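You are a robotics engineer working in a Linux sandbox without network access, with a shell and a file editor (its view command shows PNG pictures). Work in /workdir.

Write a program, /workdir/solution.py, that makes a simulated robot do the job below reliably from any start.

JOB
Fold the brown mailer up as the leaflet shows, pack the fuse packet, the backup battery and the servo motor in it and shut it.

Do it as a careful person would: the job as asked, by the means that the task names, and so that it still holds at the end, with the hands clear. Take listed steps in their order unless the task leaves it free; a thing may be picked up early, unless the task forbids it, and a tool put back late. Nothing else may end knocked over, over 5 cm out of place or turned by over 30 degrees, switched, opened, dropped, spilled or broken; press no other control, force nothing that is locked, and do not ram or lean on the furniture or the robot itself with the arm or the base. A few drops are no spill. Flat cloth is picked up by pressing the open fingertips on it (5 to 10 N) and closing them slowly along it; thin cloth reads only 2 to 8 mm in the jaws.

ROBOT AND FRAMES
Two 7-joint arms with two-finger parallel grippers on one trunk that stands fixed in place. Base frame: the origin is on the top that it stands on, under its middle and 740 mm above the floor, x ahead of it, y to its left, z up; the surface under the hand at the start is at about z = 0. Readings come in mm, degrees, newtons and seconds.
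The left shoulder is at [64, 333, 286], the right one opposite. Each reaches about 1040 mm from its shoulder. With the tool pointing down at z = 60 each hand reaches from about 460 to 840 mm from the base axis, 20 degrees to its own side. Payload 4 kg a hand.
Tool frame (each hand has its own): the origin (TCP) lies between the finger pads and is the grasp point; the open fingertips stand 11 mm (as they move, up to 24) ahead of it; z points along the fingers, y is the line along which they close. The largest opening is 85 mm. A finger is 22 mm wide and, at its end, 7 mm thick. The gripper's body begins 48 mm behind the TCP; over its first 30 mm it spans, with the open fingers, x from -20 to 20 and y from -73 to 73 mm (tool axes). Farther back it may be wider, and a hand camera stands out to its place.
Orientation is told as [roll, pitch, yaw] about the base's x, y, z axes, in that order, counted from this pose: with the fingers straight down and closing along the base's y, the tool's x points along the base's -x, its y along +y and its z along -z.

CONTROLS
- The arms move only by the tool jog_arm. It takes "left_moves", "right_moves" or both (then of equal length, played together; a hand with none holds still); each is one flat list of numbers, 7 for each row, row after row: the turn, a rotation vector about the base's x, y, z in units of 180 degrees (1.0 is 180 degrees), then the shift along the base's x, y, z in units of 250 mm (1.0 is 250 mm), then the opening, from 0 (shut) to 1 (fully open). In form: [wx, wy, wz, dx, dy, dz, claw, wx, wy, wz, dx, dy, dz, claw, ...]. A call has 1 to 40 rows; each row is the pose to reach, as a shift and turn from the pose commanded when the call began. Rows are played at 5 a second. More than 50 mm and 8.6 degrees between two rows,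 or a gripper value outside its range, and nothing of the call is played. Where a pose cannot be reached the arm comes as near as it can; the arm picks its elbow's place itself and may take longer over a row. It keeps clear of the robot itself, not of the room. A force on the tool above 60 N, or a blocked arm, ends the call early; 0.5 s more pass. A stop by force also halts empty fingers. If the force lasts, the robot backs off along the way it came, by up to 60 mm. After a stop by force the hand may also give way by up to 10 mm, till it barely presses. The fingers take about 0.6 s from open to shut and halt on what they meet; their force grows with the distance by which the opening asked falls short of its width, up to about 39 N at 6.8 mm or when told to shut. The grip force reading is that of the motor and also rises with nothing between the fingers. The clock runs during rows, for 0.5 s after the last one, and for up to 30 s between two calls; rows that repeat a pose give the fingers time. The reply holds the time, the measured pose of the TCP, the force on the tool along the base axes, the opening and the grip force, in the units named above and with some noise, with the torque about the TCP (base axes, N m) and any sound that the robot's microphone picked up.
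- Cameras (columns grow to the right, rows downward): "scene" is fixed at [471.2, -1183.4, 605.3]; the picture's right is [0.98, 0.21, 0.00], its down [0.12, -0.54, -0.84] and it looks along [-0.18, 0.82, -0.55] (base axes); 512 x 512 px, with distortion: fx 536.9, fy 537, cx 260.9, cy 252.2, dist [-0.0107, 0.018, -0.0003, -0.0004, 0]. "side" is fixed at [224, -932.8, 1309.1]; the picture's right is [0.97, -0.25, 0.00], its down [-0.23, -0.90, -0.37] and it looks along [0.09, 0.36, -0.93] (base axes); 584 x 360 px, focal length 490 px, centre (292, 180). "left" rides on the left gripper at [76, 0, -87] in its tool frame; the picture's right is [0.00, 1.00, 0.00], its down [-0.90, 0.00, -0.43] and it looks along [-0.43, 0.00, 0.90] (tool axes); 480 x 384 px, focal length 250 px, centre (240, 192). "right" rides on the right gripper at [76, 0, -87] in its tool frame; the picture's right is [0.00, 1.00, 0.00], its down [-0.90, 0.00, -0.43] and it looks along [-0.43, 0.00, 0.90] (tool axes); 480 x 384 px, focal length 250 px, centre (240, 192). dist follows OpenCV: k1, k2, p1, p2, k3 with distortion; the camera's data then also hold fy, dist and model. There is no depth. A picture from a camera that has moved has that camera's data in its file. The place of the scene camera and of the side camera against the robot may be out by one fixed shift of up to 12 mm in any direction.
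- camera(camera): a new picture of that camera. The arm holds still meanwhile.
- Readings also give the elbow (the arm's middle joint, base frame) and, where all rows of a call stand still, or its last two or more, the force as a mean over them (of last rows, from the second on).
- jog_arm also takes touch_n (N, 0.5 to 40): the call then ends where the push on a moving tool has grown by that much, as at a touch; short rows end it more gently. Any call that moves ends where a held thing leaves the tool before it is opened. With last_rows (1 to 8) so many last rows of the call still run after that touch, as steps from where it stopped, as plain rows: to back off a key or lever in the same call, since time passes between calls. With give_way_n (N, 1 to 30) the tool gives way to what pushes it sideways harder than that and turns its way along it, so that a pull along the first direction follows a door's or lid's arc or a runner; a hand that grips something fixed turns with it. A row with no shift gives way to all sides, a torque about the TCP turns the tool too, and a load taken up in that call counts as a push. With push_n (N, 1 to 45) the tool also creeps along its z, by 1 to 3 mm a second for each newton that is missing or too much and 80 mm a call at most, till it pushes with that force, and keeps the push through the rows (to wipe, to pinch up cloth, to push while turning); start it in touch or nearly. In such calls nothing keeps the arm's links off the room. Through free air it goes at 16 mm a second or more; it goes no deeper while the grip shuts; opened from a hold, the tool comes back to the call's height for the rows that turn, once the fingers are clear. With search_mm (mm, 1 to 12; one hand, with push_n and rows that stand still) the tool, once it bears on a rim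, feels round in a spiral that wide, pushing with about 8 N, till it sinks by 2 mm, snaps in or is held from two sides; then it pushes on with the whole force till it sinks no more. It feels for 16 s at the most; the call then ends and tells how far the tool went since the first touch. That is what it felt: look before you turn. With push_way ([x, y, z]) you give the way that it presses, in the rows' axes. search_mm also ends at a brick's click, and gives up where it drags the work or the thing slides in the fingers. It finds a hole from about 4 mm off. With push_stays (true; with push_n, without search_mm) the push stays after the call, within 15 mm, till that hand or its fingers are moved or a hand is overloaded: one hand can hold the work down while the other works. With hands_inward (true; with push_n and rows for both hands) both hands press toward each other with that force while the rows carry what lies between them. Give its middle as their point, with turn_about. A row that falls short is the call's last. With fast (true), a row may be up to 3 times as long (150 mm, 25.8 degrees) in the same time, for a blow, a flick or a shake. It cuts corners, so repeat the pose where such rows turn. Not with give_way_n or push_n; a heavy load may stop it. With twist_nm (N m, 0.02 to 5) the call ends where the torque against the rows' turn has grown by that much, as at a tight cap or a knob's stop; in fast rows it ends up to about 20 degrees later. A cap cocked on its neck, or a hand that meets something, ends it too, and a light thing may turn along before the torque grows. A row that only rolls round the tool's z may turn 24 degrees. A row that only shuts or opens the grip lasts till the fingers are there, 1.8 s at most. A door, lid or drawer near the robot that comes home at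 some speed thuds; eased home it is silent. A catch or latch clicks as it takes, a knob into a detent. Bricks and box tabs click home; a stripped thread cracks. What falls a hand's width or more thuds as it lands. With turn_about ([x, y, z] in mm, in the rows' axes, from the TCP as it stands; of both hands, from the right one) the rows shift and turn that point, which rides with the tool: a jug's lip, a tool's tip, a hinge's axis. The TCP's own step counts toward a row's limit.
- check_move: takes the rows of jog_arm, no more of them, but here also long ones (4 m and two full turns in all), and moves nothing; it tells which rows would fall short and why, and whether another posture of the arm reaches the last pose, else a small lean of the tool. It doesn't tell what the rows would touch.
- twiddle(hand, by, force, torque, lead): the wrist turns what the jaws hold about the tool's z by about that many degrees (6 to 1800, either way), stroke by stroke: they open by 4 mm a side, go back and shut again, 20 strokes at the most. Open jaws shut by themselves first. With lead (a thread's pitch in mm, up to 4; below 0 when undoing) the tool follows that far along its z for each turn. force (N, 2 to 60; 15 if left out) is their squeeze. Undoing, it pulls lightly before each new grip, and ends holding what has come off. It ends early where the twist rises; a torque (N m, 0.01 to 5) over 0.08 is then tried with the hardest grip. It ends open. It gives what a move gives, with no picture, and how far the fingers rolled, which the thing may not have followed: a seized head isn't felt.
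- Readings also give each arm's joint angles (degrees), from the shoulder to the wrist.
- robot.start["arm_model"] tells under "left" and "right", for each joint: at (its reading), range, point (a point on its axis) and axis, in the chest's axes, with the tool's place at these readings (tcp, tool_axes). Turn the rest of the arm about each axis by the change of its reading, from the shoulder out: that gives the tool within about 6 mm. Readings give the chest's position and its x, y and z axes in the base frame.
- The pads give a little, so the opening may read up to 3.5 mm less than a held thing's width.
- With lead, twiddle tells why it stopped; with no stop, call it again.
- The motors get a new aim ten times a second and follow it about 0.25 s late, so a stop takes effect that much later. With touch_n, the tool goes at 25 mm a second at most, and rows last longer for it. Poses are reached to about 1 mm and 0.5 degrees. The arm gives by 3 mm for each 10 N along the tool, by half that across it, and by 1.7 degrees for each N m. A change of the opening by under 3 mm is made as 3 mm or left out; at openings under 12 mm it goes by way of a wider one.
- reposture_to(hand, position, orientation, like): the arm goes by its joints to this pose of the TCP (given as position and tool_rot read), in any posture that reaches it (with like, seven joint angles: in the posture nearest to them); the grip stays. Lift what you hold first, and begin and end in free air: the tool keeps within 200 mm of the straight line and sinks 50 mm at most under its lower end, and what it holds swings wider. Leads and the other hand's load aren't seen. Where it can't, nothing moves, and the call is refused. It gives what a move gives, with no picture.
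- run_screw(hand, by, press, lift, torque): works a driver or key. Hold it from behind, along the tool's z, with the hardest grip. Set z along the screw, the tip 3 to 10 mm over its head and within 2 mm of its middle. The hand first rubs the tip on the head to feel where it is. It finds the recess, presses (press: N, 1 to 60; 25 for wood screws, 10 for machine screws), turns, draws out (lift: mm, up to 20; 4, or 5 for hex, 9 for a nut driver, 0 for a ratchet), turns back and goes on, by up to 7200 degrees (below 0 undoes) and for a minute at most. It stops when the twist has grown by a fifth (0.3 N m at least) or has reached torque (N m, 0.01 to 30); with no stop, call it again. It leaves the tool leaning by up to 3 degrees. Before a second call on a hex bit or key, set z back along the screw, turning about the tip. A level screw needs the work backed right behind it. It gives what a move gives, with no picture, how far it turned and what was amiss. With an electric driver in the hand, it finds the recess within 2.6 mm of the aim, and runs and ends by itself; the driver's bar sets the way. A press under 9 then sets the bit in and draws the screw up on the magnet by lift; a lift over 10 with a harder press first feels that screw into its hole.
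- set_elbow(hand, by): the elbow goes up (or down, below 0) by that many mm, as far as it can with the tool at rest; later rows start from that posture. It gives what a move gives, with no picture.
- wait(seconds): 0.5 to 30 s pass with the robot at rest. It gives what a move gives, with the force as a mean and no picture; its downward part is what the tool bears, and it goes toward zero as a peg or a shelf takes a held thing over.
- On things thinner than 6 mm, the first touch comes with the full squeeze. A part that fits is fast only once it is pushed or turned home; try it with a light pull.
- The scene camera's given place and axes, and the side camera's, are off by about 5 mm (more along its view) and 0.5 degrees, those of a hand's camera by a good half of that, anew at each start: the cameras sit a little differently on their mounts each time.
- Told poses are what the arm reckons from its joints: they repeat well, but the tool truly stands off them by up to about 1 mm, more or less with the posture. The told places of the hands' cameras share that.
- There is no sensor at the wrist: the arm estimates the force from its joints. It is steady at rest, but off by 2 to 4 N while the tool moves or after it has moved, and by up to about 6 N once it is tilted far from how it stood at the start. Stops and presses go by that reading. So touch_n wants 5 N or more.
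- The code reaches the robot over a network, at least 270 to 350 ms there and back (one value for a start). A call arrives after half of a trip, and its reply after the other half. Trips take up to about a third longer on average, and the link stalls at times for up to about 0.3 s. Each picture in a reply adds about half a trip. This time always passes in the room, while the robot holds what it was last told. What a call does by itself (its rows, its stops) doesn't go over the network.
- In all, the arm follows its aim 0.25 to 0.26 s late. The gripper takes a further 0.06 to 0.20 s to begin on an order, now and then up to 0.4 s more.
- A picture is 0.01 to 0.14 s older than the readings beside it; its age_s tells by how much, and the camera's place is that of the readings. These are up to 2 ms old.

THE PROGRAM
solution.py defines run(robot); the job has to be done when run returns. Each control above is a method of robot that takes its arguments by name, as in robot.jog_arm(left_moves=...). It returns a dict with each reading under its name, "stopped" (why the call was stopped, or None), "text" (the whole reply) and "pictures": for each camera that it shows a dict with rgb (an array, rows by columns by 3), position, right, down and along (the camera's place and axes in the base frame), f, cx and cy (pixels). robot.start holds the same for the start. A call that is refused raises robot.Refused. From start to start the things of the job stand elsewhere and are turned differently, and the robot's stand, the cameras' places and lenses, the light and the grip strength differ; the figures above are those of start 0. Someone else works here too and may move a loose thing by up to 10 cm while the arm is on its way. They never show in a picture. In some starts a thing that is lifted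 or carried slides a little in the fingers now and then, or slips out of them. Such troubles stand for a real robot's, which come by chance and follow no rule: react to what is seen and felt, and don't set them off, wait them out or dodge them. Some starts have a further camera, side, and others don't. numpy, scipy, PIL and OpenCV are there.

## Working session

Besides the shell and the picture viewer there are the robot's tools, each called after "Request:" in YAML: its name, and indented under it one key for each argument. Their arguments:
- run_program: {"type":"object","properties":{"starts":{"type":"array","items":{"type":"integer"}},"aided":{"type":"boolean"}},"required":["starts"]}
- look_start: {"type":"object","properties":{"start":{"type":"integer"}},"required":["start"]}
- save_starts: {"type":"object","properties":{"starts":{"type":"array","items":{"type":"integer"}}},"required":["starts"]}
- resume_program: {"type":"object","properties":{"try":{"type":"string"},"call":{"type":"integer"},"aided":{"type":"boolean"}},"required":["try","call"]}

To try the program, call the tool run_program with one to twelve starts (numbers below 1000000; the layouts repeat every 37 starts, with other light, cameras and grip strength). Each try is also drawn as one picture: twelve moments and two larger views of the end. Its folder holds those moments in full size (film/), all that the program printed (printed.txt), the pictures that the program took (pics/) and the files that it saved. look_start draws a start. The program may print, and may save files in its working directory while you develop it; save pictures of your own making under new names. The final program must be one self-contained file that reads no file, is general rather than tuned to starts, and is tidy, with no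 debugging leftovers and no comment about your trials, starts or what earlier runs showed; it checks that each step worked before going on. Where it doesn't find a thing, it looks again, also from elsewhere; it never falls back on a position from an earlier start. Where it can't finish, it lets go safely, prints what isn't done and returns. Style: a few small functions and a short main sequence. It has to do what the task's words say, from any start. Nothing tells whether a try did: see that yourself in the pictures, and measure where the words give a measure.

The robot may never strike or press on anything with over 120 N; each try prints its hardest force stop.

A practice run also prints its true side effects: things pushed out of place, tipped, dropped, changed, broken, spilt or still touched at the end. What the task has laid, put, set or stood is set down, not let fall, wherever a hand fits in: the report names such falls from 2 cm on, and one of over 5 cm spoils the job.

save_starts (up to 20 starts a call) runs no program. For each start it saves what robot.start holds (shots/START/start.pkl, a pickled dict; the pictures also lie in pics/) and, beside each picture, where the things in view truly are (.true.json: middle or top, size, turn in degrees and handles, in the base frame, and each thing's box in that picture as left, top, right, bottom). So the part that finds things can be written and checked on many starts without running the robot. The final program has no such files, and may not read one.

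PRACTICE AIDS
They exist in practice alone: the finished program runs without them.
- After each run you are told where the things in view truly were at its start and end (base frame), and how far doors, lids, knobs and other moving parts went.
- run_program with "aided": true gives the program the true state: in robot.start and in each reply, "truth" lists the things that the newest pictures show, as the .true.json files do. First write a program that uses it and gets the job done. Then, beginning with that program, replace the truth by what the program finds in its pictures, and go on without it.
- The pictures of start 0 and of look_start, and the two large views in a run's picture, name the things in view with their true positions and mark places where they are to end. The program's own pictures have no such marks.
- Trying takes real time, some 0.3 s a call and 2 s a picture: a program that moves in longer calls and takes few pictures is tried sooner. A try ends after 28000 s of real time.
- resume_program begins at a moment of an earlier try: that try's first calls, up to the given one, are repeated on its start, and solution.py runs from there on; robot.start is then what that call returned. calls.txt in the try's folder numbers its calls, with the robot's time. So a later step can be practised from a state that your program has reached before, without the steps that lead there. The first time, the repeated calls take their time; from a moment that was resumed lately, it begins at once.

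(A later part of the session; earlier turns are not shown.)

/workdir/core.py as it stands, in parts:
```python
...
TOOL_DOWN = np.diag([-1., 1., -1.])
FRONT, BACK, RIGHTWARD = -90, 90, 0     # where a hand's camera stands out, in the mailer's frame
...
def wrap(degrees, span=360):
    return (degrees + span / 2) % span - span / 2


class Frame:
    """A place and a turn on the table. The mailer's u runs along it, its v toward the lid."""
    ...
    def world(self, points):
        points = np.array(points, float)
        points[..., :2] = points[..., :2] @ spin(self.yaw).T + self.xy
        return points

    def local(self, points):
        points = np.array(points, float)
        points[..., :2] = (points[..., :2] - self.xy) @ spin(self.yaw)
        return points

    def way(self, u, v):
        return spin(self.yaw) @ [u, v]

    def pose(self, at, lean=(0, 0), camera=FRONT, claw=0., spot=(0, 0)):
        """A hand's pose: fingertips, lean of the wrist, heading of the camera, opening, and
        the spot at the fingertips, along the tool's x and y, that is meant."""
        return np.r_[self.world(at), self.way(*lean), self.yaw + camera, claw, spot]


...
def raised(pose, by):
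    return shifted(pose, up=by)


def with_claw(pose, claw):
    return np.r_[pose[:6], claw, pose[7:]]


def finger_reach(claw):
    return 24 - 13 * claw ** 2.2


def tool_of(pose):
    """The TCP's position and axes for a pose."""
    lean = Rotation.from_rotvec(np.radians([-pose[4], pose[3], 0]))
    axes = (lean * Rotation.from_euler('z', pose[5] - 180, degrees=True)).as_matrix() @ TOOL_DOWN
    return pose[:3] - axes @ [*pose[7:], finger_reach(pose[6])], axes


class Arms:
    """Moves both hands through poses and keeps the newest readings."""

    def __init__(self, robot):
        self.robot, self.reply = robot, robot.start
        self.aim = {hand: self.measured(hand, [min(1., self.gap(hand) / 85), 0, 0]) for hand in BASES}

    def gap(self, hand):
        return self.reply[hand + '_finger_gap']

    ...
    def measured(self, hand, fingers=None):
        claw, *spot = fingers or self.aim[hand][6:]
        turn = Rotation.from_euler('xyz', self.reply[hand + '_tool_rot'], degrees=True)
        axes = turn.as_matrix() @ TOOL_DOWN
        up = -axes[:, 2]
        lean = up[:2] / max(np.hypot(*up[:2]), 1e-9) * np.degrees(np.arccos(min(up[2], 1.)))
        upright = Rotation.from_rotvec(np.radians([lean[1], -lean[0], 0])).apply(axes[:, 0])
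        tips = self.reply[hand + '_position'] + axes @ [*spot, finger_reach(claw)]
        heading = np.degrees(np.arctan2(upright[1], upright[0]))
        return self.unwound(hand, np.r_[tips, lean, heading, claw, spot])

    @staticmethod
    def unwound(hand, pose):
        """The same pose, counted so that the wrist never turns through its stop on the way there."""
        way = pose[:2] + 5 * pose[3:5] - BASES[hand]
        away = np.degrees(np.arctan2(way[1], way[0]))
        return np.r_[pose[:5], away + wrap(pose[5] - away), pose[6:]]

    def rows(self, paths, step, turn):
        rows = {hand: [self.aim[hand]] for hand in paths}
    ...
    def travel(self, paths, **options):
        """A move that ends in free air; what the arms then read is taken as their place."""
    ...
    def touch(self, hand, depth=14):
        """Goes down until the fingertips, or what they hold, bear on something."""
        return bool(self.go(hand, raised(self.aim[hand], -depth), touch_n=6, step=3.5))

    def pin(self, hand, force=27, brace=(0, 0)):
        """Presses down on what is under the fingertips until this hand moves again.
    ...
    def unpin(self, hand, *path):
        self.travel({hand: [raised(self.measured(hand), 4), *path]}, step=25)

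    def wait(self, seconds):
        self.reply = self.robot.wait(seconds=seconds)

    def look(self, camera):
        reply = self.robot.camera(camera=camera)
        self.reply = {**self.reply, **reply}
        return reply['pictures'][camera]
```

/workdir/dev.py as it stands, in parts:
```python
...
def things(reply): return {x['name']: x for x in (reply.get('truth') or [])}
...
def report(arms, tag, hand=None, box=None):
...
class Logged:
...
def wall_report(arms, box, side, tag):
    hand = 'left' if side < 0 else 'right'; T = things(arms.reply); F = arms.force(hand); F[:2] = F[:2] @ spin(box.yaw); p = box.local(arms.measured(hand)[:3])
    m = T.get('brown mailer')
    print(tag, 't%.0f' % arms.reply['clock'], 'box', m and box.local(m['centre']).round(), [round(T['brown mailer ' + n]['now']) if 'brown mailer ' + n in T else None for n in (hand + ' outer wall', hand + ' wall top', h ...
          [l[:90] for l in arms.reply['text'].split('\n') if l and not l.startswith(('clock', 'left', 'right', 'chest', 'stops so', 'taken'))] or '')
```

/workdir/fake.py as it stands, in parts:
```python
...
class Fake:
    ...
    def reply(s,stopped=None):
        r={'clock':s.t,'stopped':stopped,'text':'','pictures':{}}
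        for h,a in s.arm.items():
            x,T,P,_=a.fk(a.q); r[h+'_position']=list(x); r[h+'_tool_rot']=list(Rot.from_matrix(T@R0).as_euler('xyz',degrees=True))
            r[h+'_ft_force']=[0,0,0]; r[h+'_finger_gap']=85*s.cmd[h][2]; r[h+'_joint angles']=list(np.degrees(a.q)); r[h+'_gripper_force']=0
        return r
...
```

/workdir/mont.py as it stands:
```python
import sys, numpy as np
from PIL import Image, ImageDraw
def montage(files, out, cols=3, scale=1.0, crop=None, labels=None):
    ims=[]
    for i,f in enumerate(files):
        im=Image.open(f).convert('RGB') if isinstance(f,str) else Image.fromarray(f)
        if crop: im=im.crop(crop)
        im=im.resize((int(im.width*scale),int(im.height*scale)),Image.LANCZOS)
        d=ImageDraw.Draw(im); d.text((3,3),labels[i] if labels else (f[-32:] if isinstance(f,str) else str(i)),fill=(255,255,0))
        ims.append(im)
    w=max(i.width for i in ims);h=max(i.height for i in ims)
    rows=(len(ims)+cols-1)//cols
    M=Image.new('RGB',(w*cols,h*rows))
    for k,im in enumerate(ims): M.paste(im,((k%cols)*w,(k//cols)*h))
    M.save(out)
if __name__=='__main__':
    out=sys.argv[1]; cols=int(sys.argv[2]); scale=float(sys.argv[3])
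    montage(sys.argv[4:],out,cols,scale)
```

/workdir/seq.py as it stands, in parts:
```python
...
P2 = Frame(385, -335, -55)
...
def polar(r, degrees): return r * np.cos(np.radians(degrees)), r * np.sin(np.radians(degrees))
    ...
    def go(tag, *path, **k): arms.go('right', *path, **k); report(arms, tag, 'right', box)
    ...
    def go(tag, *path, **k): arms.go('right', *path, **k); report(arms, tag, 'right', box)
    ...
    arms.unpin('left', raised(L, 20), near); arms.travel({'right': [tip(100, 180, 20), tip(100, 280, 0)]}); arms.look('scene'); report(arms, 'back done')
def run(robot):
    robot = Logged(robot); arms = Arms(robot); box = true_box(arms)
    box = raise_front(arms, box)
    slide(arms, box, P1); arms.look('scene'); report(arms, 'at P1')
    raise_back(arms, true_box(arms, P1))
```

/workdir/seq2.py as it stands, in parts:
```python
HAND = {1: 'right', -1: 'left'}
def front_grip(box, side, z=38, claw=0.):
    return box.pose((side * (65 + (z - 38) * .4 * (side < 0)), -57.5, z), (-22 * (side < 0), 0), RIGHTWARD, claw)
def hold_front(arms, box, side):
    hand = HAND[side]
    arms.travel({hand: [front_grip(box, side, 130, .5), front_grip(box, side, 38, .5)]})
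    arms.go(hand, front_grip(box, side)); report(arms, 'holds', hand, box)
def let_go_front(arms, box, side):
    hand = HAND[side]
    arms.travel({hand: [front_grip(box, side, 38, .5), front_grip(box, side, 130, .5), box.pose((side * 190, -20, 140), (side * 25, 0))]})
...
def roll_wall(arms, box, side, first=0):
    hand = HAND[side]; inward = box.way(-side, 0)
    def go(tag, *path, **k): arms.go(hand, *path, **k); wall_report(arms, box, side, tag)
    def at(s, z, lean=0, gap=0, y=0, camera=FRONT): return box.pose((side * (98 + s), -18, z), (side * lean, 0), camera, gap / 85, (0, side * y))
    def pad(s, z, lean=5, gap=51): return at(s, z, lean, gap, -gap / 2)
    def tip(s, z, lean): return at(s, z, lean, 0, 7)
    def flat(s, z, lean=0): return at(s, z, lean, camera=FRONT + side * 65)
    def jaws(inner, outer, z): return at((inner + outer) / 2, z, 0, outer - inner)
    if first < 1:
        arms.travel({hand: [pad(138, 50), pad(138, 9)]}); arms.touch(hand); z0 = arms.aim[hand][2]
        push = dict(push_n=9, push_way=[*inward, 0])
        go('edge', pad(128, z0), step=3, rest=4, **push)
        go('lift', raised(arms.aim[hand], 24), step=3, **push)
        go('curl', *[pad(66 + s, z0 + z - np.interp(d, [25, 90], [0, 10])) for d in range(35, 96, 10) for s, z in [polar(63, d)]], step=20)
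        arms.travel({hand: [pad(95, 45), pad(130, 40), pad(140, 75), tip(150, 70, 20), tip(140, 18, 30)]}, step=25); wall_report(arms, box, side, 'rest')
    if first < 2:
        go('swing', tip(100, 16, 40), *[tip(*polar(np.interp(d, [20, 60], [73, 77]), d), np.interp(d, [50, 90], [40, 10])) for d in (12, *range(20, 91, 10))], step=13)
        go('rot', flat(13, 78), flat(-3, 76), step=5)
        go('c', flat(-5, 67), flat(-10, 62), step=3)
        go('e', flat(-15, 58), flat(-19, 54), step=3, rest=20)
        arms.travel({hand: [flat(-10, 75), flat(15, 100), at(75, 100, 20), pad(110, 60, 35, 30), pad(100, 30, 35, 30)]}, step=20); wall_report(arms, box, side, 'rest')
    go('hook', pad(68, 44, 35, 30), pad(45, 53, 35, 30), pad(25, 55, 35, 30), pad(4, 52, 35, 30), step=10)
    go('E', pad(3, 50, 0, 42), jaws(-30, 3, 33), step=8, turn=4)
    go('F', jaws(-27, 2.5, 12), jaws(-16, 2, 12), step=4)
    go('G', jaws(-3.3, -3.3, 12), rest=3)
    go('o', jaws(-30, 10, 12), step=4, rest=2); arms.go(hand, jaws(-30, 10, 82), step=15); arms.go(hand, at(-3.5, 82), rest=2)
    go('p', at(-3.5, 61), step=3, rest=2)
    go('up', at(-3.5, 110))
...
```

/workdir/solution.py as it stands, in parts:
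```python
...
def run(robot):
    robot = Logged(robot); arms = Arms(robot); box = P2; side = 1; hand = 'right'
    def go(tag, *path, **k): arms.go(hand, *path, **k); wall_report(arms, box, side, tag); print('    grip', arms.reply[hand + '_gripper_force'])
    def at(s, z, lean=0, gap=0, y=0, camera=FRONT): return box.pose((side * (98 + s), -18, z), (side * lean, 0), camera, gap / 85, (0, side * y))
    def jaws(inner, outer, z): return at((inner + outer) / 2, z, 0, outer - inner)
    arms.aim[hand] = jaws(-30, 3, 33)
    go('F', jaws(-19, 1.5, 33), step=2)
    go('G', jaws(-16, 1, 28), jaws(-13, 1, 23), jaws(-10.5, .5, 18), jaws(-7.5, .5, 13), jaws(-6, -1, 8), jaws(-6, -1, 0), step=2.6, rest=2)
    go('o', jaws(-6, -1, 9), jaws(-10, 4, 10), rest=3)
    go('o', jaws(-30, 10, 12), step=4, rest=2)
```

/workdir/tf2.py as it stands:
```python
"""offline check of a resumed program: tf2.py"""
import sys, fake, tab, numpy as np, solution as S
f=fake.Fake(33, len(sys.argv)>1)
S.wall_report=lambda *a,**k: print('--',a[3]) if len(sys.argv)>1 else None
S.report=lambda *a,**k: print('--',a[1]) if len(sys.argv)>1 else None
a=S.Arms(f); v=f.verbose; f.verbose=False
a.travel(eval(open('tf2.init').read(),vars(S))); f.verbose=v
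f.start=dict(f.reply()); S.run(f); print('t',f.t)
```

```bash
cd /workdir
python3 - <<'EOF'
s=open('/workdir/seq2.py').read()
old=s[s.index("    go('F', jaws(-27"):s.index("def run(robot)")]
new='''    go('F', jaws(-19, 1.5, 33), step=2)
    go('G', jaws(-16, 1, 28), jaws(-13, 1, 23), jaws(-10.5, .5, 18), jaws(-7.5, .5, 13), jaws(-6, -1, 8), jaws(-6, -1, 0), step=2.6, rest=2)
    go('hold', jaws(-6, -1, 10))
def let_go_side(arms, box, side):
    def at(z, gap): return box.pose((side * 94.7, -18, z), claw=gap / 85)
    arms.go(HAND[side], at(10, 26), rest=1)
    arms.travel({HAND[side]: [at(110, 26)]}, step=25)
'''
s=s.replace(old,new); open('/workdir/seq2.py','w').write(s)
EOF
cat > res.py <<'EOF'
def run(robot):
    robot = Logged(robot); arms = Arms(robot); box = P2
    arms.aim['right'] = box.pose((94.5, -18, 0), claw=5 / 85); arms.aim['left'] = front_grip(box, -1)
    arms.go('right', box.pose((94.5, -18, 10), claw=5 / 85))
    arms.travel({'left': [with_claw(arms.aim['left'], .5)]}); let_go_front(arms, box, -1); arms.look('scene'); report(arms, 'front free')
    roll_wall(arms, box, -1)
    let_go_side(arms, box, 1)
    arms.travel({'right': [box.pose((150, -30, 200))]}); arms.look('right'); report(arms, 'done')
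    T = things(robot.start); T.update(things(arms.look('scene') and arms.reply))
    for n in ('fuse packet', 'backup battery', 'servo motor'): print(T.get(n))
    arms.travel({'right': [Frame(500, -640, -55).pose((0, 0, 110), (0, 0), RIGHTWARD, 1)]}); arms.look('right')
EOF
cat core.py dev.py seq.py seq2.py res.py > solution.py; cat runs/043_start33/calls.txt | tail -5
```

```text
72 220.8 s jog_arm
73 222.3 s jog_arm
74 226.7 s jog_arm
75 228.9 s jog_arm
76 230.6 s jog_arm
```

Request:
resume_program:
  try: "runs/043_start33"
  call: 74
  aided: true

```text
start 33: the program ran to its end; ended at 298 s after 27 calls; force stops 0; side effects: spares mailer left side is still touched; spares mailer left inner is still touched; picture: runs/044_start33/film.png
truly, at the start (base frame, mm): brown mailer middle [318.0, -444.0, 2.0], turned -69.0 degrees; fuse packet middle [503.0, -657.0, 9.0], turned -113.0 degrees; brown mailer inside top [322.0, -442.0, 3.0], turned -69.0 degrees; backup battery middle [641.0, -555.0, 9.0], turned -105.0 degrees; servo motor middle [449.0, -722.0, 9.0], turned 118.0 degrees; leaflet middle [607.0, -165.0, 133.0], turned -42.0 degrees; brown mailer right back ear middle [443.0, -526.0, 2.0], turned to 0.0 degrees (shut 90.0, open 0.0); brown mailer right lid wing middle [523.0, -485.0, 2.0], turned to 0.0 degrees (shut 90.0, open 0.0); brown mailer right outer wall middle [364.0, -565.0, 2.0], turned to -0.0 degrees (shut 90.0, open 0.0); brown mailer back wall middle [402.0, -412.0, 2.0], turned to -0.0 degrees (shut 90.0, open 0.0); brown mailer right wall top middle [376.0, -598.0, 2.0], turned to 0.0 degrees (shut 90.0, open 0.0); brown mailer lid middle [484.0, -382.0, 2.0], turned to -0.0 degrees (shut 90.0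, open 0.0); brown mailer right inner wall middle [388.0, -630.0, 2.0], turned to 0.0 degrees (shut 90.0, open 0.0); brown mailer right front ear middle [278.0, -587.0, 2.0], turned to -0.0 degrees (shut 90.0, open 0.0); brown mailer tuck flap middle [562.0, -352.0, 2.0], turned to -0.0 degrees (shut 90.0, open 0.0); brown mailer front wall middle [235.0, -475.0, 2.0], turned to 0.0 degrees (shut 90.0, open 0.0)
truly, at the end (base frame, mm): brown mailer middle [386.0, -337.0, 2.0], turned -55.0 degrees; fuse packet middle [503.0, -657.0, 9.0], turned -113.0 degrees; brown mailer inside top [390.0, -335.0, 3.0], turned -55.0 degrees; backup battery middle [641.0, -555.0, 9.0], turned -105.0 degrees; servo motor middle [449.0, -722.0, 9.0], turned 118.0 degrees; brown mailer left wall top middle [332.0, -260.0, 66.0], turned to 71.9 degrees (shut 90.0, open 0.0); brown mailer left inner wall middle [336.0, -266.0, 36.0], turned to 100.0 degrees (shut 90.0, open 0.0); brown mailer left front ear middle [306.0, -278.0, 32.0], turned to 90.0 degrees (shut 90.0, open 0.0); brown mailer left outer wall middle [330.0, -257.0, 33.0], turned to 90.4 degrees (shut 90.0, open 0.0); brown mailer left back ear middle [359.0, -240.0, 33.0], turned to 90.0 degrees (shut 90.0, open 0.0); brown mailer left lid wing middle [367.0, -216.0, 121.0], turned to -0.3 degrees (shut 90.0, open 0.0); brown mailer front wall middle [339.0, -370.0, 33.0], turned to 89.8 degrees (shut 90.0, open 0.0); brown mailer back wall middle [434.0, -304.0, 33.0], turned to 88.1 degrees (shut 90.0, open 0.0); brown mailer lid middle [430.0, -306.0, 120.0], turned to 8.3 degrees (shut 90.0, open 0.0); brown mailer tuck flap middle [422.0, -312.0, 203.0], turned to 1.0 degrees (shut 90.0, open 0.0); brown mailer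 right inner wall middle [439.0, -412.0, 35.0], turned to 99.8 degrees (shut 90.0, open 0.0)
truly, parts that move: brown mailer right back ear turns from 90 (shut) to 0 (open) degrees: 0 at the start, 0 to 0 on the way, 0 at the end; brown mailer right lid wing turns from 90 (shut) to 0 (open) degrees: 0 at the start, 0 to 0 on the way, -0 at the end; brown mailer right outer wall turns from 90 (shut) to 0 (open) degrees: -0 at the start, -0 to 90 on the way, 89.6 at the end; brown mailer back wall turns from 90 (shut) to 0 (open) degrees: -0 at the start, -0 to 88.1 on the way, 88.1 at the end; brown mailer right wall top turns from 90 (shut) to 0 (open) degrees: 0 at the start, 0 to 80.4 on the way, 79.4 at the end; brown mailer lid turns from 90 (shut) to 0 (open) degrees: -0 at the start, -0 to 8.3 on the way, 8.3 at the end; brown mailer right inner wall turns from 90 (shut) to 0 (open) degrees: 0 at the start, 0 to 100.5 on the way, 99.8 at the end; brown mailer right front ear turns from 90 (shut) to 0 (open) degrees: -0 at the start, -0 to 89.6 on the way, 89.5 at the end
front free t235 [385, -335, 2] -55.0 back=88 front=90 lid=8 RFE=90 RIW=100 ROW=90 RWT=80
edge t242 box [ 4. -0.  2.] [0, 1, 0, 85, 90, None, None] s,z 129 1 F [-9.  0.  2.] 52.5 
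lift t244 box [5. 0. 3.] [3, 9, 8, 85, 90, None, None] s,z 125 24 F [-8.  2. -2.] 52.5 
curl t247 box [0. 0. 2.] [2, 11, 91, 85, 90, None, None] s,z 57 56 F [-3.  1. -0.] 51.6 
     resync left [ 1.8 -2.6  1.3 -0.2  0.3  0.1  0.   0.   0. ]
rest t250 box [0. 0. 2.] [1, 3, 46, None, 90, 88, None] s,z 137 19 F [ 1.  1. -1.] 0.0 
swing t256 box [0. 0. 2.] [79, 8, 62, 89, 90, None, None] s,z -1 79 F [-4.  2.  2.] 0.0 
rot t259 box [0. 0. 2.] [89, 8, 68, 89, 90, None, None] s,z -4 76 F [-2.  2.  2.] 0.0 
c t262 box [ 1. -1.  2.] [90, 21, 72, 90, 90, None, None] s,z -10 72 F [-7.  4. 14.] 0.0 
e t268 box [-1. -0.  2.] [88, 87, 63, 89, 90, None, None] s,z -22 56 F [2. 1. 5.] 0.0 
rest t273 box [0. 0. 2.] [49, 48, 47, 86, 90, None, None] s,z 99 30 F [-0.  1.  1.] 30.0 
hook t276 box [0. 0. 2.] [88, 49, 47, 89, 90, None, None] s,z 3 52 F [-2.  0. -0.] 30.0 
E t280 box [0. 0. 2.] [90, 77, 69, 90, 90, None, None] s,z -14 33 F [-1.  2.  2.] 31.5 
F t282 box [0. 0. 2.] [90, 81, 81, 90, 90, None, None] s,z -9 32 F [-1.  2. -2.] 20.1 
G t286 box [1. 0. 2.] [90, 75, 95, 90, 90, None, None] s,z -8 31 F [-15.   6.  42.] 15.6 
hold t288 box [1. 0. 2.] [90, 75, 95, 90, 90, None, None] s,z -8 31 F [-9.  4. 28.] 15.3 
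     resync right [-0.7 -1.3  0.2  0.1  0.1  0.   0.   0.   0. ]
done t292 [386, -337, 2] -55.0 back=88 front=90 LBE=90 LFE=90 LIW=98 LOW=90 LWT=73 lid=8
{'name': 'fuse packet', 'centre': [503.0, -657.0, 9.0], 'size': [62.0, 36.0, 17.0], 'yaw': -113.0, 'tilt': 0, 'foot_top_z': [0.0, 17.0]}
{'name': 'backup battery', 'centre': [641.0, -555.0, 9.0], 'size': [52.0, 33.0, 17.0], 'yaw': -105.0, 'tilt': 0, 'foot_top_z': [0.0, 17.0]}
{'name': 'servo motor', 'centre': [449.0, -722.0, 9.0], 'size': [54.0, 41.0, 18.0], 'yaw': 118.0, 'tilt': 0, 'foot_top_z': [0.0, 18.0]}
```

```bash
cd /workdir && tail -14 runs/044_start33/calls.txt | tr '\n' ';'
cat > res.py <<'EOF'
def run(robot):
    robot = Logged(robot); arms = Arms(robot); box = P2; side = -1; hand = 'left'
    def go(tag, *path, **k): arms.go(hand, *path, **k); wall_report(arms, box, side, tag); print('    grip', arms.reply[hand + '_gripper_force'])
    def at(s, z, lean=0, gap=0, y=0, camera=FRONT): return box.pose((side * (98 + s), -18, z), (side * lean, 0), camera, gap / 85, (0, side * y))
    def jaws(inner, outer, z): return at((inner + outer) / 2, z, 0, outer - inner)
    arms.aim[hand] = jaws(-30, 3, 33); arms.aim['right'] = box.pose((94.5, -18, 10), claw=5 / 85)
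    go('F', jaws(-27, 2.5, 12), jaws(-17, 2, 12), step=4)
    go('G', at(-3.3, 12), rest=3)
    go('w', at(-3.3, 8, 0, 6.5), step=2, rest=12, push_n=27, push_way=[0, 0, -1])
    go('hold', at(-3.3, 12, 0, 6.5), rest=2)
    go('o', at(-3.3, 12, 0, 26), rest=2)
EOF
cat core.py dev.py seq.py seq2.py res.py > solution.py
python3 -c "
from mont import *
import glob
f=sorted(glob.glob('runs/044_start33/pics/*.png')); print(f)
montage(f[-3:],'v/a.png',3,0.9)"
```

```text
88 267.6 s jog_arm;89 272.6 s jog_arm;90 276.1 s jog_arm;91 280.3 s jog_arm;92 281.8 s jog_arm;93 286.4 s jog_arm;94 287.5 s jog_arm;95 289.0 s jog_arm;96 290.7 s jog_arm;97 292.4 s jog_arm;98 292.8 s camera;99 293.4 s camera;100 297.1 s jog_arm;101 297.5 s camera;['runs/044_start33/pics/108_scene.png', 'runs/044_start33/pics/131_right.png', 'runs/044_start33/pics/132_scene.png', 'runs/044_start33/pics/134_right.png']
```

View /workdir/v/a.png

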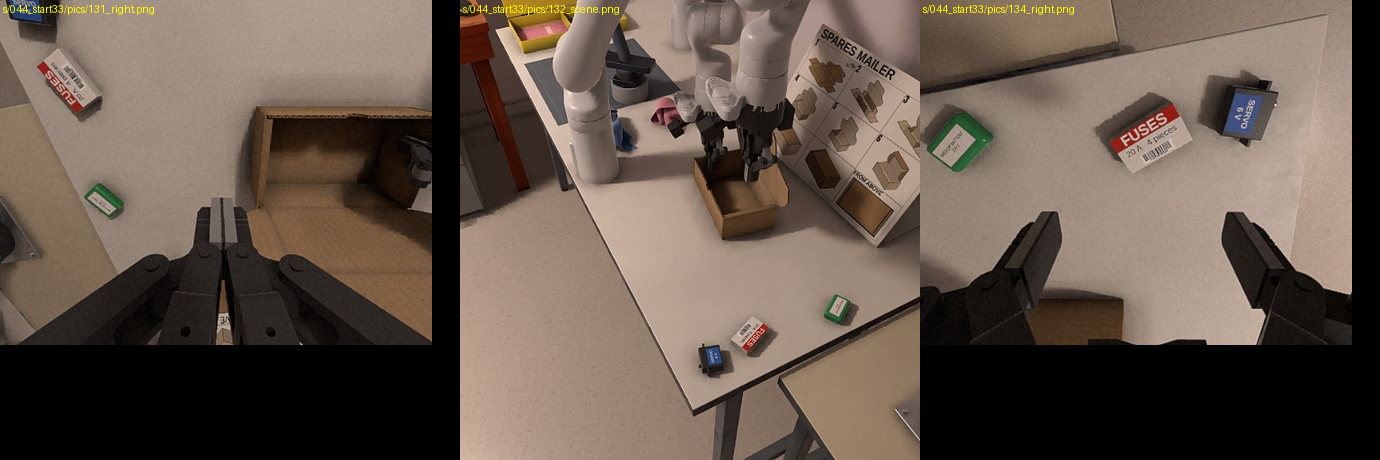

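Request:
resume_program:
  try: "runs/044_start33"
  call: 91
  aided: true

```text
start 33: the program ran to its end; ended at 292 s after 5 calls; force stops 0; side effects: spares mailer is still touched; spares mailer right side is still touched; spares mailer right inner is still touched; picture: runs/045_start33/film.png
truly, at the start (base frame, mm): brown mailer middle [318.0, -444.0, 2.0], turned -69.0 degrees; fuse packet middle [503.0, -657.0, 9.0], turned -113.0 degrees; brown mailer inside top [322.0, -442.0, 3.0], turned -69.0 degrees; backup battery middle [641.0, -555.0, 9.0], turned -105.0 degrees; servo motor middle [449.0, -722.0, 9.0], turned 118.0 degrees; leaflet middle [607.0, -165.0, 133.0], turned -42.0 degrees; brown mailer right back ear middle [443.0, -526.0, 2.0], turned to 0.0 degrees (shut 90.0, open 0.0); brown mailer right lid wing middle [523.0, -485.0, 2.0], turned to 0.0 degrees (shut 90.0, open 0.0); brown mailer right outer wall middle [364.0, -565.0, 2.0], turned to -0.0 degrees (shut 90.0, open 0.0); brown mailer back wall middle [402.0, -412.0, 2.0], turned to -0.0 degrees (shut 90.0, open 0.0); brown mailer right wall top middle [376.0, -598.0, 2.0], turned to 0.0 degrees (shut 90.0, open 0.0); brown mailer lid middle [484.0, -382.0, 2.0], turned to -0.0 degrees (shut 90.0, open 0.0); brown mailer right inner wall middle [388.0, -630.0, 2.0], turned to 0.0 degrees (shut 90.0, open 0.0); brown mailer right front ear middle [278.0, -587.0, 2.0], turned to -0.0 degrees (shut 90.0, open 0.0); brown mailer tuck flap middle [562.0, -352.0, 2.0], turned to -0.0 degrees (shut 90.0, open 0.0); brown mailer front wall middle [235.0, -475.0, 2.0], turned to 0.0 degrees (shut 90.0, open 0.0)
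truly, at the end (base frame, mm): brown mailer middle [385.0, -335.0, 2.0], turned -55.0 degrees; fuse packet middle [503.0, -657.0, 9.0], turned -113.0 degrees; brown mailer inside top [388.0, -333.0, 3.0], turned -55.0 degrees; backup battery middle [641.0, -555.0, 9.0], turned -105.0 degrees; servo motor middle [449.0, -722.0, 9.0], turned 118.0 degrees; brown mailer right front ear middle [413.0, -431.0, 32.0], turned to 89.5 degrees (shut 90.0, open 0.0); brown mailer left front ear middle [304.0, -275.0, 32.0], turned to 89.5 degrees (shut 90.0, open 0.0); brown mailer right outer wall middle [441.0, -416.0, 34.0], turned to 89.7 degrees (shut 90.0, open 0.0); brown mailer right inner wall middle [437.0, -410.0, 35.0], turned to 100.0 degrees (shut 90.0, open 0.0); brown mailer left outer wall middle [328.0, -254.0, 33.0], turned to 89.7 degrees (shut 90.0, open 0.0); brown mailer left inner wall middle [332.0, -260.0, 35.0], turned to 104.2 degrees (shut 90.0, open 0.0); brown mailer right wall top middle [439.0, -413.0, 66.0], turned to 80.4 degrees (shut 90.0, open 0.0); brown mailer left wall top middle [330.0, -257.0, 65.0], turned to 75.0 degrees (shut 90.0, open 0.0); brown mailer left back ear middle [357.0, -238.0, 33.0], turned to 89.5 degrees (shut 90.0, open 0.0); brown mailer front wall middle [338.0, -368.0, 33.0], turned to 89.9 degrees (shut 90.0, open 0.0); brown mailer right lid wing middle [491.0, -395.0, 121.0], turned to -0.0 degrees (shut 90.0, open 0.0)
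truly, parts that move: brown mailer right back ear turns from 90 (shut) to 0 (open) degrees: 0 at the start, 0 to 0 on the way, 0 at the end; brown mailer right lid wing turns from 90 (shut) to 0 (open) degrees: 0 at the start, 0 to 0 on the way, -0 at the end; brown mailer right outer wall turns from 90 (shut) to 0 (open) degrees: -0 at the start, -0 to 90 on the way, 89.7 at the end; brown mailer back wall turns from 90 (shut) to 0 (open) degrees: -0 at the start, -0 to 87.8 on the way, 87.8 at the end; brown mailer right wall top turns from 90 (shut) to 0 (open) degrees: 0 at the start, 0 to 80.4 on the way, 80.4 at the end; brown mailer lid turns from 90 (shut) to 0 (open) degrees: -0 at the start, -0 to 8.3 on the way, 8.3 at the end; brown mailer right inner wall turns from 90 (shut) to 0 (open) degrees: 0 at the start, 0 to 100.5 on the way, 100 at the end; brown mailer right front ear turns from 90 (shut) to 0 (open) degrees: -0 at the start, -0 to 89.6 on the way, 89.5 at the end
F t283 box [0. 0. 2.] [89, 79, 90, 90, 90, None, None] s,z -8 13 F [1. 0. 2.] 20.1 
    grip 7.5
G t284 box [0. 0. 2.] [90, 70, 110, 90, 90, None, None] s,z -3 13 F [ 1. -1.  1.] 9.3 
    grip 27.0
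w t288 box [1. 0. 2.] [90, 73, 107, 90, 90, None, None] s,z -4 13 F [-11.   3.  26.] 9.3 
    grip 27.2
hold t290 box [1. 0. 2.] [90, 74, 106, 90, 90, None, None] s,z -5 12 F [-10.   2.  27.] 9.3 
    grip 27.6
o t292 box [0. 0. 2.] [90, 75, 104, 90, 90, None, None] s,z -6 1 F [-1.  0. 10.] 27.6 
    grip 1.7
```

```bash
cd /workdir && cat > res.py <<'EOF'
def run(robot):
    robot = Logged(robot); arms = Arms(robot); box = P2; side = -1; hand = 'left'
    def go(tag, *path, **k): arms.go(hand, *path, **k); wall_report(arms, box, side, tag); print('    grip', arms.reply[hand + '_gripper_force'])
    def at(s, z, lean=0, gap=0, y=0, camera=FRONT): return box.pose((side * (98 + s), -18, z), (side * lean, 0), camera, gap / 85, (0, side * y))
    def jaws(inner, outer, z): return at((inner + outer) / 2, z, 0, outer - inner)
    arms.aim[hand] = jaws(-30, 3, 33); arms.aim['right'] = box.pose((94.5, -18, 10), claw=5 / 85)
    go('F', jaws(-27, 2.5, 20), jaws(-20, 2, 16), step=4)
    go('G', jaws(-17, 1.5, 10), jaws(-14, 1, 4), jaws(-10.5, .5, -1), at(-3.3, -2), step=3.2, rest=3)
    go('up', at(-3.3, 10), step=1.5)
    go('o', at(-3.3, 12, 0, 26), rest=2)
EOF
cat core.py dev.py seq.py seq2.py res.py > solution.py
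```

```text
(no output)
```

Request:
resume_program:
  try: "runs/044_start33"
  call: 91
  aided: true

```text
start 33: the program ran to its end; ended at 289 s after 4 calls; force stops 0; side effects: spares mailer right side is still touched; spares mailer right inner is still touched; picture: runs/046_start33/film.png
truly, at the start (base frame, mm): brown mailer middle [318.0, -444.0, 2.0], turned -69.0 degrees; fuse packet middle [503.0, -657.0, 9.0], turned -113.0 degrees; brown mailer inside top [322.0, -442.0, 3.0], turned -69.0 degrees; backup battery middle [641.0, -555.0, 9.0], turned -105.0 degrees; servo motor middle [449.0, -722.0, 9.0], turned 118.0 degrees; leaflet middle [607.0, -165.0, 133.0], turned -42.0 degrees; brown mailer right back ear middle [443.0, -526.0, 2.0], turned to 0.0 degrees (shut 90.0, open 0.0); brown mailer right lid wing middle [523.0, -485.0, 2.0], turned to 0.0 degrees (shut 90.0, open 0.0); brown mailer right outer wall middle [364.0, -565.0, 2.0], turned to -0.0 degrees (shut 90.0, open 0.0); brown mailer back wall middle [402.0, -412.0, 2.0], turned to -0.0 degrees (shut 90.0, open 0.0); brown mailer right wall top middle [376.0, -598.0, 2.0], turned to 0.0 degrees (shut 90.0, open 0.0); brown mailer lid middle [484.0, -382.0, 2.0], turned to -0.0 degrees (shut 90.0, open 0.0); brown mailer right inner wall middle [388.0, -630.0, 2.0], turned to 0.0 degrees (shut 90.0, open 0.0); brown mailer right front ear middle [278.0, -587.0, 2.0], turned to -0.0 degrees (shut 90.0, open 0.0); brown mailer tuck flap middle [562.0, -352.0, 2.0], turned to -0.0 degrees (shut 90.0, open 0.0); brown mailer front wall middle [235.0, -475.0, 2.0], turned to 0.0 degrees (shut 90.0, open 0.0)
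truly, at the end (base frame, mm): brown mailer middle [385.0, -335.0, 2.0], turned -55.0 degrees; fuse packet middle [503.0, -657.0, 9.0], turned -113.0 degrees; brown mailer inside top [388.0, -333.0, 3.0], turned -55.0 degrees; backup battery middle [641.0, -555.0, 9.0], turned -105.0 degrees; servo motor middle [449.0, -722.0, 9.0], turned 118.0 degrees; brown mailer right front ear middle [413.0, -431.0, 33.0], turned to 89.5 degrees (shut 90.0, open 0.0); brown mailer left front ear middle [304.0, -275.0, 32.0], turned to 89.5 degrees (shut 90.0, open 0.0); brown mailer left inner wall middle [332.0, -260.0, 35.0], turned to 99.3 degrees (shut 90.0, open 0.0); brown mailer right outer wall middle [441.0, -416.0, 34.0], turned to 89.7 degrees (shut 90.0, open 0.0); brown mailer left outer wall middle [328.0, -254.0, 33.0], turned to 89.6 degrees (shut 90.0, open 0.0); brown mailer right inner wall middle [437.0, -410.0, 35.0], turned to 99.9 degrees (shut 90.0, open 0.0); brown mailer left wall top middle [330.0, -257.0, 65.0], turned to 80.0 degrees (shut 90.0, open 0.0); brown mailer right wall top middle [439.0, -413.0, 66.0], turned to 80.4 degrees (shut 90.0, open 0.0); brown mailer right back ear middle [466.0, -394.0, 33.0], turned to 89.5 degrees (shut 90.0, open 0.0); brown mailer front wall middle [338.0, -368.0, 33.0], turned to 89.9 degrees (shut 90.0, open 0.0); brown mailer left lid wing middle [364.0, -215.0, 120.0], turned to -0.3 degrees (shut 90.0, open 0.0)
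truly, parts that move: brown mailer right back ear turns from 90 (shut) to 0 (open) degrees: 0 at the start, 0 to 89.6 on the way, 89.5 at the end; brown mailer right lid wing turns from 90 (shut) to 0 (open) degrees: 0 at the start, 0 to 0 on the way, 0 at the end; brown mailer right outer wall turns from 90 (shut) to 0 (open) degrees: -0 at the start, -0 to 89.9 on the way, 89.7 at the end; brown mailer back wall turns from 90 (shut) to 0 (open) degrees: -0 at the start, -0 to -0 on the way, -0 at the end; brown mailer right wall top turns from 90 (shut) to 0 (open) degrees: 0 at the start, 0 to 80.4 on the way, 80.4 at the end; brown mailer lid turns from 90 (shut) to 0 (open) degrees: -0 at the start, -0 to -0 on the way, -0 at the end; brown mailer right inner wall turns from 90 (shut) to 0 (open) degrees: 0 at the start, 0 to 100 on the way, 99.9 at the end; brown mailer right front ear turns from 90 (shut) to 0 (open) degrees: -0 at the start, -0 to 89.6 on the way, 89.5 at the end
F t282 box [0. 0. 2.] [90, 86, 80, 90, 90, None, None] s,z -10 17 F [-0.  1.  2.] 21.9 
    grip 2.0
G t285 box [ 2. -0.  2.] [90, 80, 100, 90, 90, None, None] s,z -6 10 F [-3.  2. 16.] 9.3 
    grip 15.1
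   #3 jog_arm ['heard: click, click']
up t288 box [1. 1. 2.] [90, 80, 100, 90, 90, None, None] s,z -3 10 F [ 0. -0.  0.] 9.3 ['heard: click, click']
    grip 14.8
o t289 box [0. 0. 2.] [90, 80, 99, 90, 90, None, None] s,z -4 12 F [ 1.  1. -2.] 26.4 
    grip 0.1
```

```bash
cd /workdir && python3 - <<'EOF'
s=open('core.py').read()
old=s[s.index("        turn = Rotation.from_euler('xyz', self.reply"):s.index("    @staticmethod")]
new='''        turn = Rotation.from_euler('xyz', self.reply[hand + '_tool_rot'], degrees=True)
        axes = turn.as_matrix() @ TOOL_DOWN
        tips = self.reply[hand + '_position'] + axes @ [*spot, finger_reach(claw)]
        return self.unwound(hand, pose_of(tips, axes, [claw, *spot]))

'''
s=s.replace(old,new)
s=s.replace('''class Arms:''','''def pose_of(tips, axes, fingers):
    up = -axes[:, 2]
    lean = up[:2] / max(np.hypot(*up[:2]), 1e-9) * np.degrees(np.arccos(min(up[2], 1.)))
    upright = Rotation.from_rotvec(np.radians([lean[1], -lean[0], 0])).apply(axes[:, 0])
    return np.r_[tips, lean, np.degrees(np.arctan2(upright[1], upright[0])), fingers]


def swung(pose, hinge, way, degrees):
    """The pose turned about a level hinge."""
    turn = Rotation.from_rotvec(np.radians(degrees) * np.r_[way, 0])
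    return pose_of(hinge + turn.apply(pose[:3] - hinge), turn.as_matrix() @ tool_of(pose)[1], pose[6:])


class Arms:''')
open('core.py','w').write(s)
s=open('seq2.py').read()
old=s[s.index("    go('F', jaws(-19"):s.index("def let_go_side")]
new='''    go('F', jaws(-27, 2.5, 20), jaws(-20, 2, 16), step=4)
    go('G', jaws(-17, 1.5, 10), jaws(-14, 1, 4), jaws(-10.5, .5, -1), at(-3.3, -2), step=3.2, rest=3)
    go('up', at(-3.3, 10), step=1.5)
'''
s=s.replace(old,new)
s=s.replace("def front_grip(box, side, z=38, claw=0.):\n    return box.pose((side * (65 +","def front_grip(box, side, z=38, claw=0., u=65):\n    return box.pose((side * (u +")
s=s.replace("def hold_front(arms, box, side):","def hold_front(arms, box, side, u=65):").replace("def let_go_front(arms, box, side):","def let_go_front(arms, box, side, u=65):")
s=s.replace("front_grip(box, side, 130, .5)","front_grip(box, side, 130, .5, u)").replace("front_grip(box, side, 38, .5)","front_grip(box, side, 38, .5, u)").replace("front_grip(box, side))","front_grip(box, side, u=u))")
s=s[:s.index('def run(robot)')]
open('seq2.py','w').write(s)
EOF
cat > seq3.py <<'EOF'
ITEMS = {'fuse packet': (36, -52), 'backup battery': (33, 52), 'servo motor': (41, 0)}
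LID = np.array([0, 59.7, 64.5]); LID_LENGTH = 111.6
def pack(arms, box, name, item):
    width, u = ITEMS[name]
    yaw = min((item.yaw + 90, item.yaw - 90), key=lambda yaw: abs(wrap(yaw - box.yaw - 45)))
    place = Frame(*item.xy, yaw)
    def grip(z, gap): return place.pose((0, 0, z), (0, -14), FRONT, gap / 85)
    arms.travel({'right': [grip(130, width + 26), grip(40, width + 26), grip(5.5, width + 26)]})
    arms.go('right', grip(5.5, width - 4), rest=2); report(arms, 'gripped', 'right', box); print(arms.gap('right'), arms.reply['right_gripper_force'])
    tilt = -17 * u / 52
    def inside(z, u, gap=width - 4):
        pose = box.pose((u, min(0, (40 - z) * .25), z), (0, -14), FRONT, gap / 85)
        return swung(pose, pose[:3], box.way(0, 1), tilt)
    arms.travel({'right': [grip(130, width - 4), inside(130, u * .5), inside(60, u * .8), inside(24, u)]}); print(arms.gap('right'))
    arms.touch('right', 20); z = arms.aim['right'][2]; report(arms, 'set', 'right', box)
    arms.go('right', inside(z + .5, u, width + 6), rest=2)
    arms.travel({'right': [inside(45, u * .85, width + 6), inside(130, u * .5, width + 6)]}, step=25)
    t = things(arms.reply).get(name); print(name, t and (box.local(t['centre']).round(), t['yaw'] - box.yaw, t['tilt']))
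def on_lid(box, pose, tilt): return swung(pose, box.world(LID), box.way(1, 0), tilt)
def fold_tuck(arms, box, tilt=6):
    crease = LID + [0, 0, LID_LENGTH]
    def grip(fold, claw=0., u=60):
        pose = box.pose(crease + [u, 0, 36], (90, 0), RIGHTWARD, claw)
        return on_lid(box, swung(pose, box.world(crease), box.way(1, 0), fold), tilt)
    arms.travel({'right': [box.pose((160, 0, 200), (45, 0), RIGHTWARD, .7), grip(0, .7, 130), grip(0, .7)]})
    arms.go('right', grip(0)); report(arms, 'tuck held', 'right', box)
    arms.go('right', *[grip(d) for d in range(8, 129, 8)], rest=5); report(arms, 'tuck', 'right', box)
    arms.go('right', *[grip(d) for d in range(120, 70, -8)])
    arms.travel({'right': [grip(72, .45), grip(72, .45, 170)]}); report(arms, 'tuck free')
def fold_wing(arms, box, side, tilt=6):
    hand = HAND[side]
    def jaws(u, front, back):
        return on_lid(box, box.pose(LID + [side * u, -(front + back) / 2, 62], (side * 70, 0), RIGHTWARD, (front - back) / 85), tilt)
    def go(tag, *path, **k): arms.go(hand, *path, **k); report(arms, tag, hand, box)
    arms.travel({hand: [raised(jaws(190, 10, -35), 30), jaws(175, -28, -73), jaws(136, -28, -73)]})
    go('w30', jaws(135, -5, -50), jaws(131, 15, -30), step=15)
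    go('w90', jaws(116, 32, -18), jaws(94, 38, -12), step=15)
    go('w150', jaws(76, 33, -7), jaws(63, 19, -3), step=10)
    go('w170', jaws(58, 8, -1.5), step=5, rest=15)
    arms.travel({hand: [jaws(63, 20, -8), jaws(78, 36, -10), jaws(125, 36, -10), raised(jaws(190, 20, -25), 30)]}, step=25); report(arms, 'wing free')
def shut_lid(arms, box, tilt=6):
    def point(l, d, tilt):
        c, s = polar(1, tilt); return LID + [25, -l * s - d * c, l * c - d * s]
    def jaws(back, front):
        dv, dz = (back - front)[1:]; gap = np.hypot(dv, dz)
        return box.pose(back, (0, -np.degrees(np.arctan2(dz, dv))), RIGHTWARD, gap / 85, (0, gap / 2))
    def hook(tilt, behind=0): return jaws(point(np.interp(tilt, [20, 55], [90, 62]), -1.5 - behind, tilt), point(99.9, 33, tilt))
    def press(l, tilt, lean, gap): return box.pose(point(l, -1.5, tilt), (0, -lean), RIGHTWARD, gap / 85, (0, gap / 2))
    def go(tag, *path, **k): arms.go('right', *path, **k); report(arms, tag, 'right', box)
    rim = box.pose((-104, 15, 72), (-22, 0), -155)
    arms.travel({'left': [box.pose((-170, 0, 130), (-22, 0), -155), rim], 'right': [box.pose((25, -57.5, 250), camera=RIGHTWARD, claw=.5), raised(hook(tilt, 15), 75)]})
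    arms.pin('left', 20); report(arms, 'rim', 'left', box)
    go('hooked', hook(tilt, 15), hook(tilt + 4), step=15)
    go('t35', *[hook(t) for t in range(tilt + 9, 36, 5)])
    go('t55', *[hook(t) for t in range(40, 56, 5)])
    go('t67', *[hook(t) for t in range(58, 68, 3)])
    go('t78', press(70, 69, 8, 70), press(82, 74, 0, 60), press(90, 79, 0, 50), step=6); arms.look('scene')
    go('t90', press(95, 85, 0, 50), press(95, 91, 0, 50), step=4)
    go('t94', press(95, 95, 0, 50), step=3, rest=10)
    go('off', press(95, 85, 0, 50), press(95, 50, 0, 50), step=8)
    arms.unpin('left', box.pose((-170, 0, 130), (-22, 0), -155)); arms.wait(10); arms.look('scene'); report(arms, 'end')
EOF
cat > res.py <<'EOF'
def run(robot):
    robot = Logged(robot); arms = Arms(robot); box = P2
    arms.aim['left'] = box.pose((-94.7, -18, 12), claw=26 / 85); arms.aim['right'] = box.pose((94.5, -18, 10), claw=5 / 85)
    let_go_side(arms, box, -1); let_go_side(arms, box, 1)
    arms.travel({'left': [box.pose((-230, -20, 140), (-25, 0))], 'right': [box.pose((150, -30, 140))]})
    for name, item in (('fuse packet', Frame(503, -657, -113)), ('backup battery', Frame(641, -555, -105)), ('servo motor', Frame(449, -722, 118))):
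        pack(arms, box, name, item)
    arms.look('right'); arms.travel({'right': [box.pose((160, -40, 170), (20, 0))]}); arms.look('scene')
    hold_front(arms, box, -1, 30)
    fold_tuck(arms, box); fold_wing(arms, box, 1); arms.look('scene')
EOF
cat core.py dev.py seq.py seq2.py seq3.py res.py > solution.py
cp solution.py /tmp/a.py; cat >> solution.py <<'EOF'
    let_go_front(arms, box, -1, 30)
    arms.travel({'right': [box.pose((160, -40, 170), (20, 0), RIGHTWARD)]}); hold_front(arms, box, 1, 45)
    fold_wing(arms, box, -1)
    arms.travel({'right': [front_grip(box, 1, 38, .5, 45), front_grip(box, 1, 130, .5, 45)]})
    shut_lid(arms, box)
EOF
echo "{'right':[P2.pose((94.5,-18,10))],'left':[P2.pose((-94.7,-18,12))]}" > tf2.init; python3 tf2.py v | grep -v '^[0-9]' | cut -c1-150 | grep -B1 -A1 -E 'SHORT|gap \((-|[0-9],|1[0-9],|2[0-4],)|low -|self (-|[0-9]$|1[0-9]$|2[0-4]$)'; python3 tf2.py | tail -1; cp /tmp/a.py solution.py
```

```text
-- gripped
[15 t=34] r: J4 54..145 J5 -16..13 J6 -18..77 J7 -152..-70  <<<<< SHORT [11.  1.] gap (121, 16, 34) low 49 self 112
     resync right [ 9.7 -0.4  2.4 -0.9  0.1  0.   0.   0.   0. ]
[16 t=37] r: J4 145..145 J5 2..6 J6 -24..-19 J7 -144..-141  <<<<< SHORT [15.  1.] gap (121, 16, 34) low 30 self 125
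-- set
[17 t=38] r: J4 145..145 J5 -0..1 J6 -23..-23 J7 -140..-138  <<<<< SHORT [23.  2.] gap (121, 16, 34) low 30 self 127
[18 t=40] r: J4 145..145 J5 -6..6 J6 -18..11 J7 -144..-133  <<<<< SHORT [23.  2.] gap (123, 12, 37) low 49 self 106
     resync right [-9.4  0.7 -2.8  0.9 -0.1 -0.1  0.   0.   0. ]
--
-- holds
[28 t=70] r: J4 2..82 J5 -17..-10 J6 83..117 J7 -104..-29  <<<<< SHORT [227.  39.] gap (46, 15, 31) low -15 self 244
     resync right [ 25.3  13.8 -17.4  -8.3  -1.6  -4.9   0.    0.    0. ]
[29 t=71] r: J4 49..50 J5 -14..-12 J6 117..117 J7 -57..-55  <<<<< SHORT [68. 13.] gap (97, 15, 32) low 71 self 257
-- tuck held
[30 t=79] r: J4 50..59 J5 -17..-8 J6 117..117 J7 -55..95  <<<<< SHORT [66. 12.] gap (67, 12, 4) low 71 self 230
-- tuck
[31 t=83] r: J4 56..59 J5 -17..-12 J6 117..117 J7 31..92  <<<<< SHORT [47.  9.] gap (71, 12, 4) low 71 self 232
[32 t=85] r: J4 2..57 J5 -18..-9 J6 117..117 J7 15..31  <<<<< SHORT [370.  26.] gap (-4, 12, 30) low -137 self 243
     resync right [  94.1  210.3 -263.   -27.3   -1.2  -26.5    0.     0.     0. ]
-- tuck free
[33 t=88] r: J4 2..19 J5 -25..110 J6 100..117 J7 -101..175  <<<<< SHORT [753. 168.] gap (3, 15, 31) low -74 self 342
     resync right [-190.9 -324.2  582.4  -67.2  -60.   -93.8    0.     0.     0. ]
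[34 t=97] r: J4 2..2 J5 81..124 J6 117..117 J7 175..175  <<<<< SHORT [684. 180.] gap (122, 19, 35) low 71 self 342
[35 t=100] r: J4 2..40 J5 -69..115 J6 81..117 J7 14..175  <<<<< SHORT [817. 180.] gap (-60, 18, 31) low -148 self 342
-- w30
[36 t=102] r: J4 45..55 J5 -29..-21 J6 70..78 J7 13..15 gap (-37, 19, 32) low -150 self 399
-- w90
[37 t=103] r: J4 56..58 J5 -20..-16 J6 66..68 J7 8..12 gap (-36, 19, 32) low -150 self 392
-- w150
[38 t=108] r: J4 57..58 J5 -15..-7 J6 66..66 J7 3..8 gap (-34, 19, 32) low -147 self 392
-- w170
[39 t=110] r: J4 25..57 J5 -7..-3 J6 66..89 J7 3..8 gap (-25, 19, 32) low -150 self 393
     resync right [  95.6   88.8 -300.9  -14.9   55.6   53.5    0.     0.     0. ]
-- wing free
[40 t=115] l: J4 70..106 J5 -1..29 J6 25..40 J7 -18..47 gap (-44, 12, 31) low -118 self 435
[41 t=118] r: J4 40..84 J5 -11..-4 J6 72..82 J7 -20..5 gap (89, 16, 33) low -88 self 274
[42 t=120] r: J4 95..130 J5 -10..-1 J6 22..70 J7 -40..-22 gap (109, 12, 37) low 71 self 165
--
-- holds
[44 t=126] l: J4 110..145 J5 -13..35 J6 -84..19 J7 -5..39  <<<<< SHORT [9. 1.] gap (114, 12, 37) low 74 self 166
[45 t=127] l: J4 135..137 J5 -14..-7 J6 -76..-74 J7 -1..2 gap (145, 0, 10) low 74 self 166
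--
-- w170
[49 t=137] l: J4 122..145 J5 -18..-15 J6 -81..-63 J7 3..8  <<<<< SHORT [2. 0.] gap (92, 0, 10) low 74 self 166
     resync left [ 0.6 -1.4  1.8 -0.2  0.2  0.1  0.   0.   0. ]
t 181.89999999999952
```

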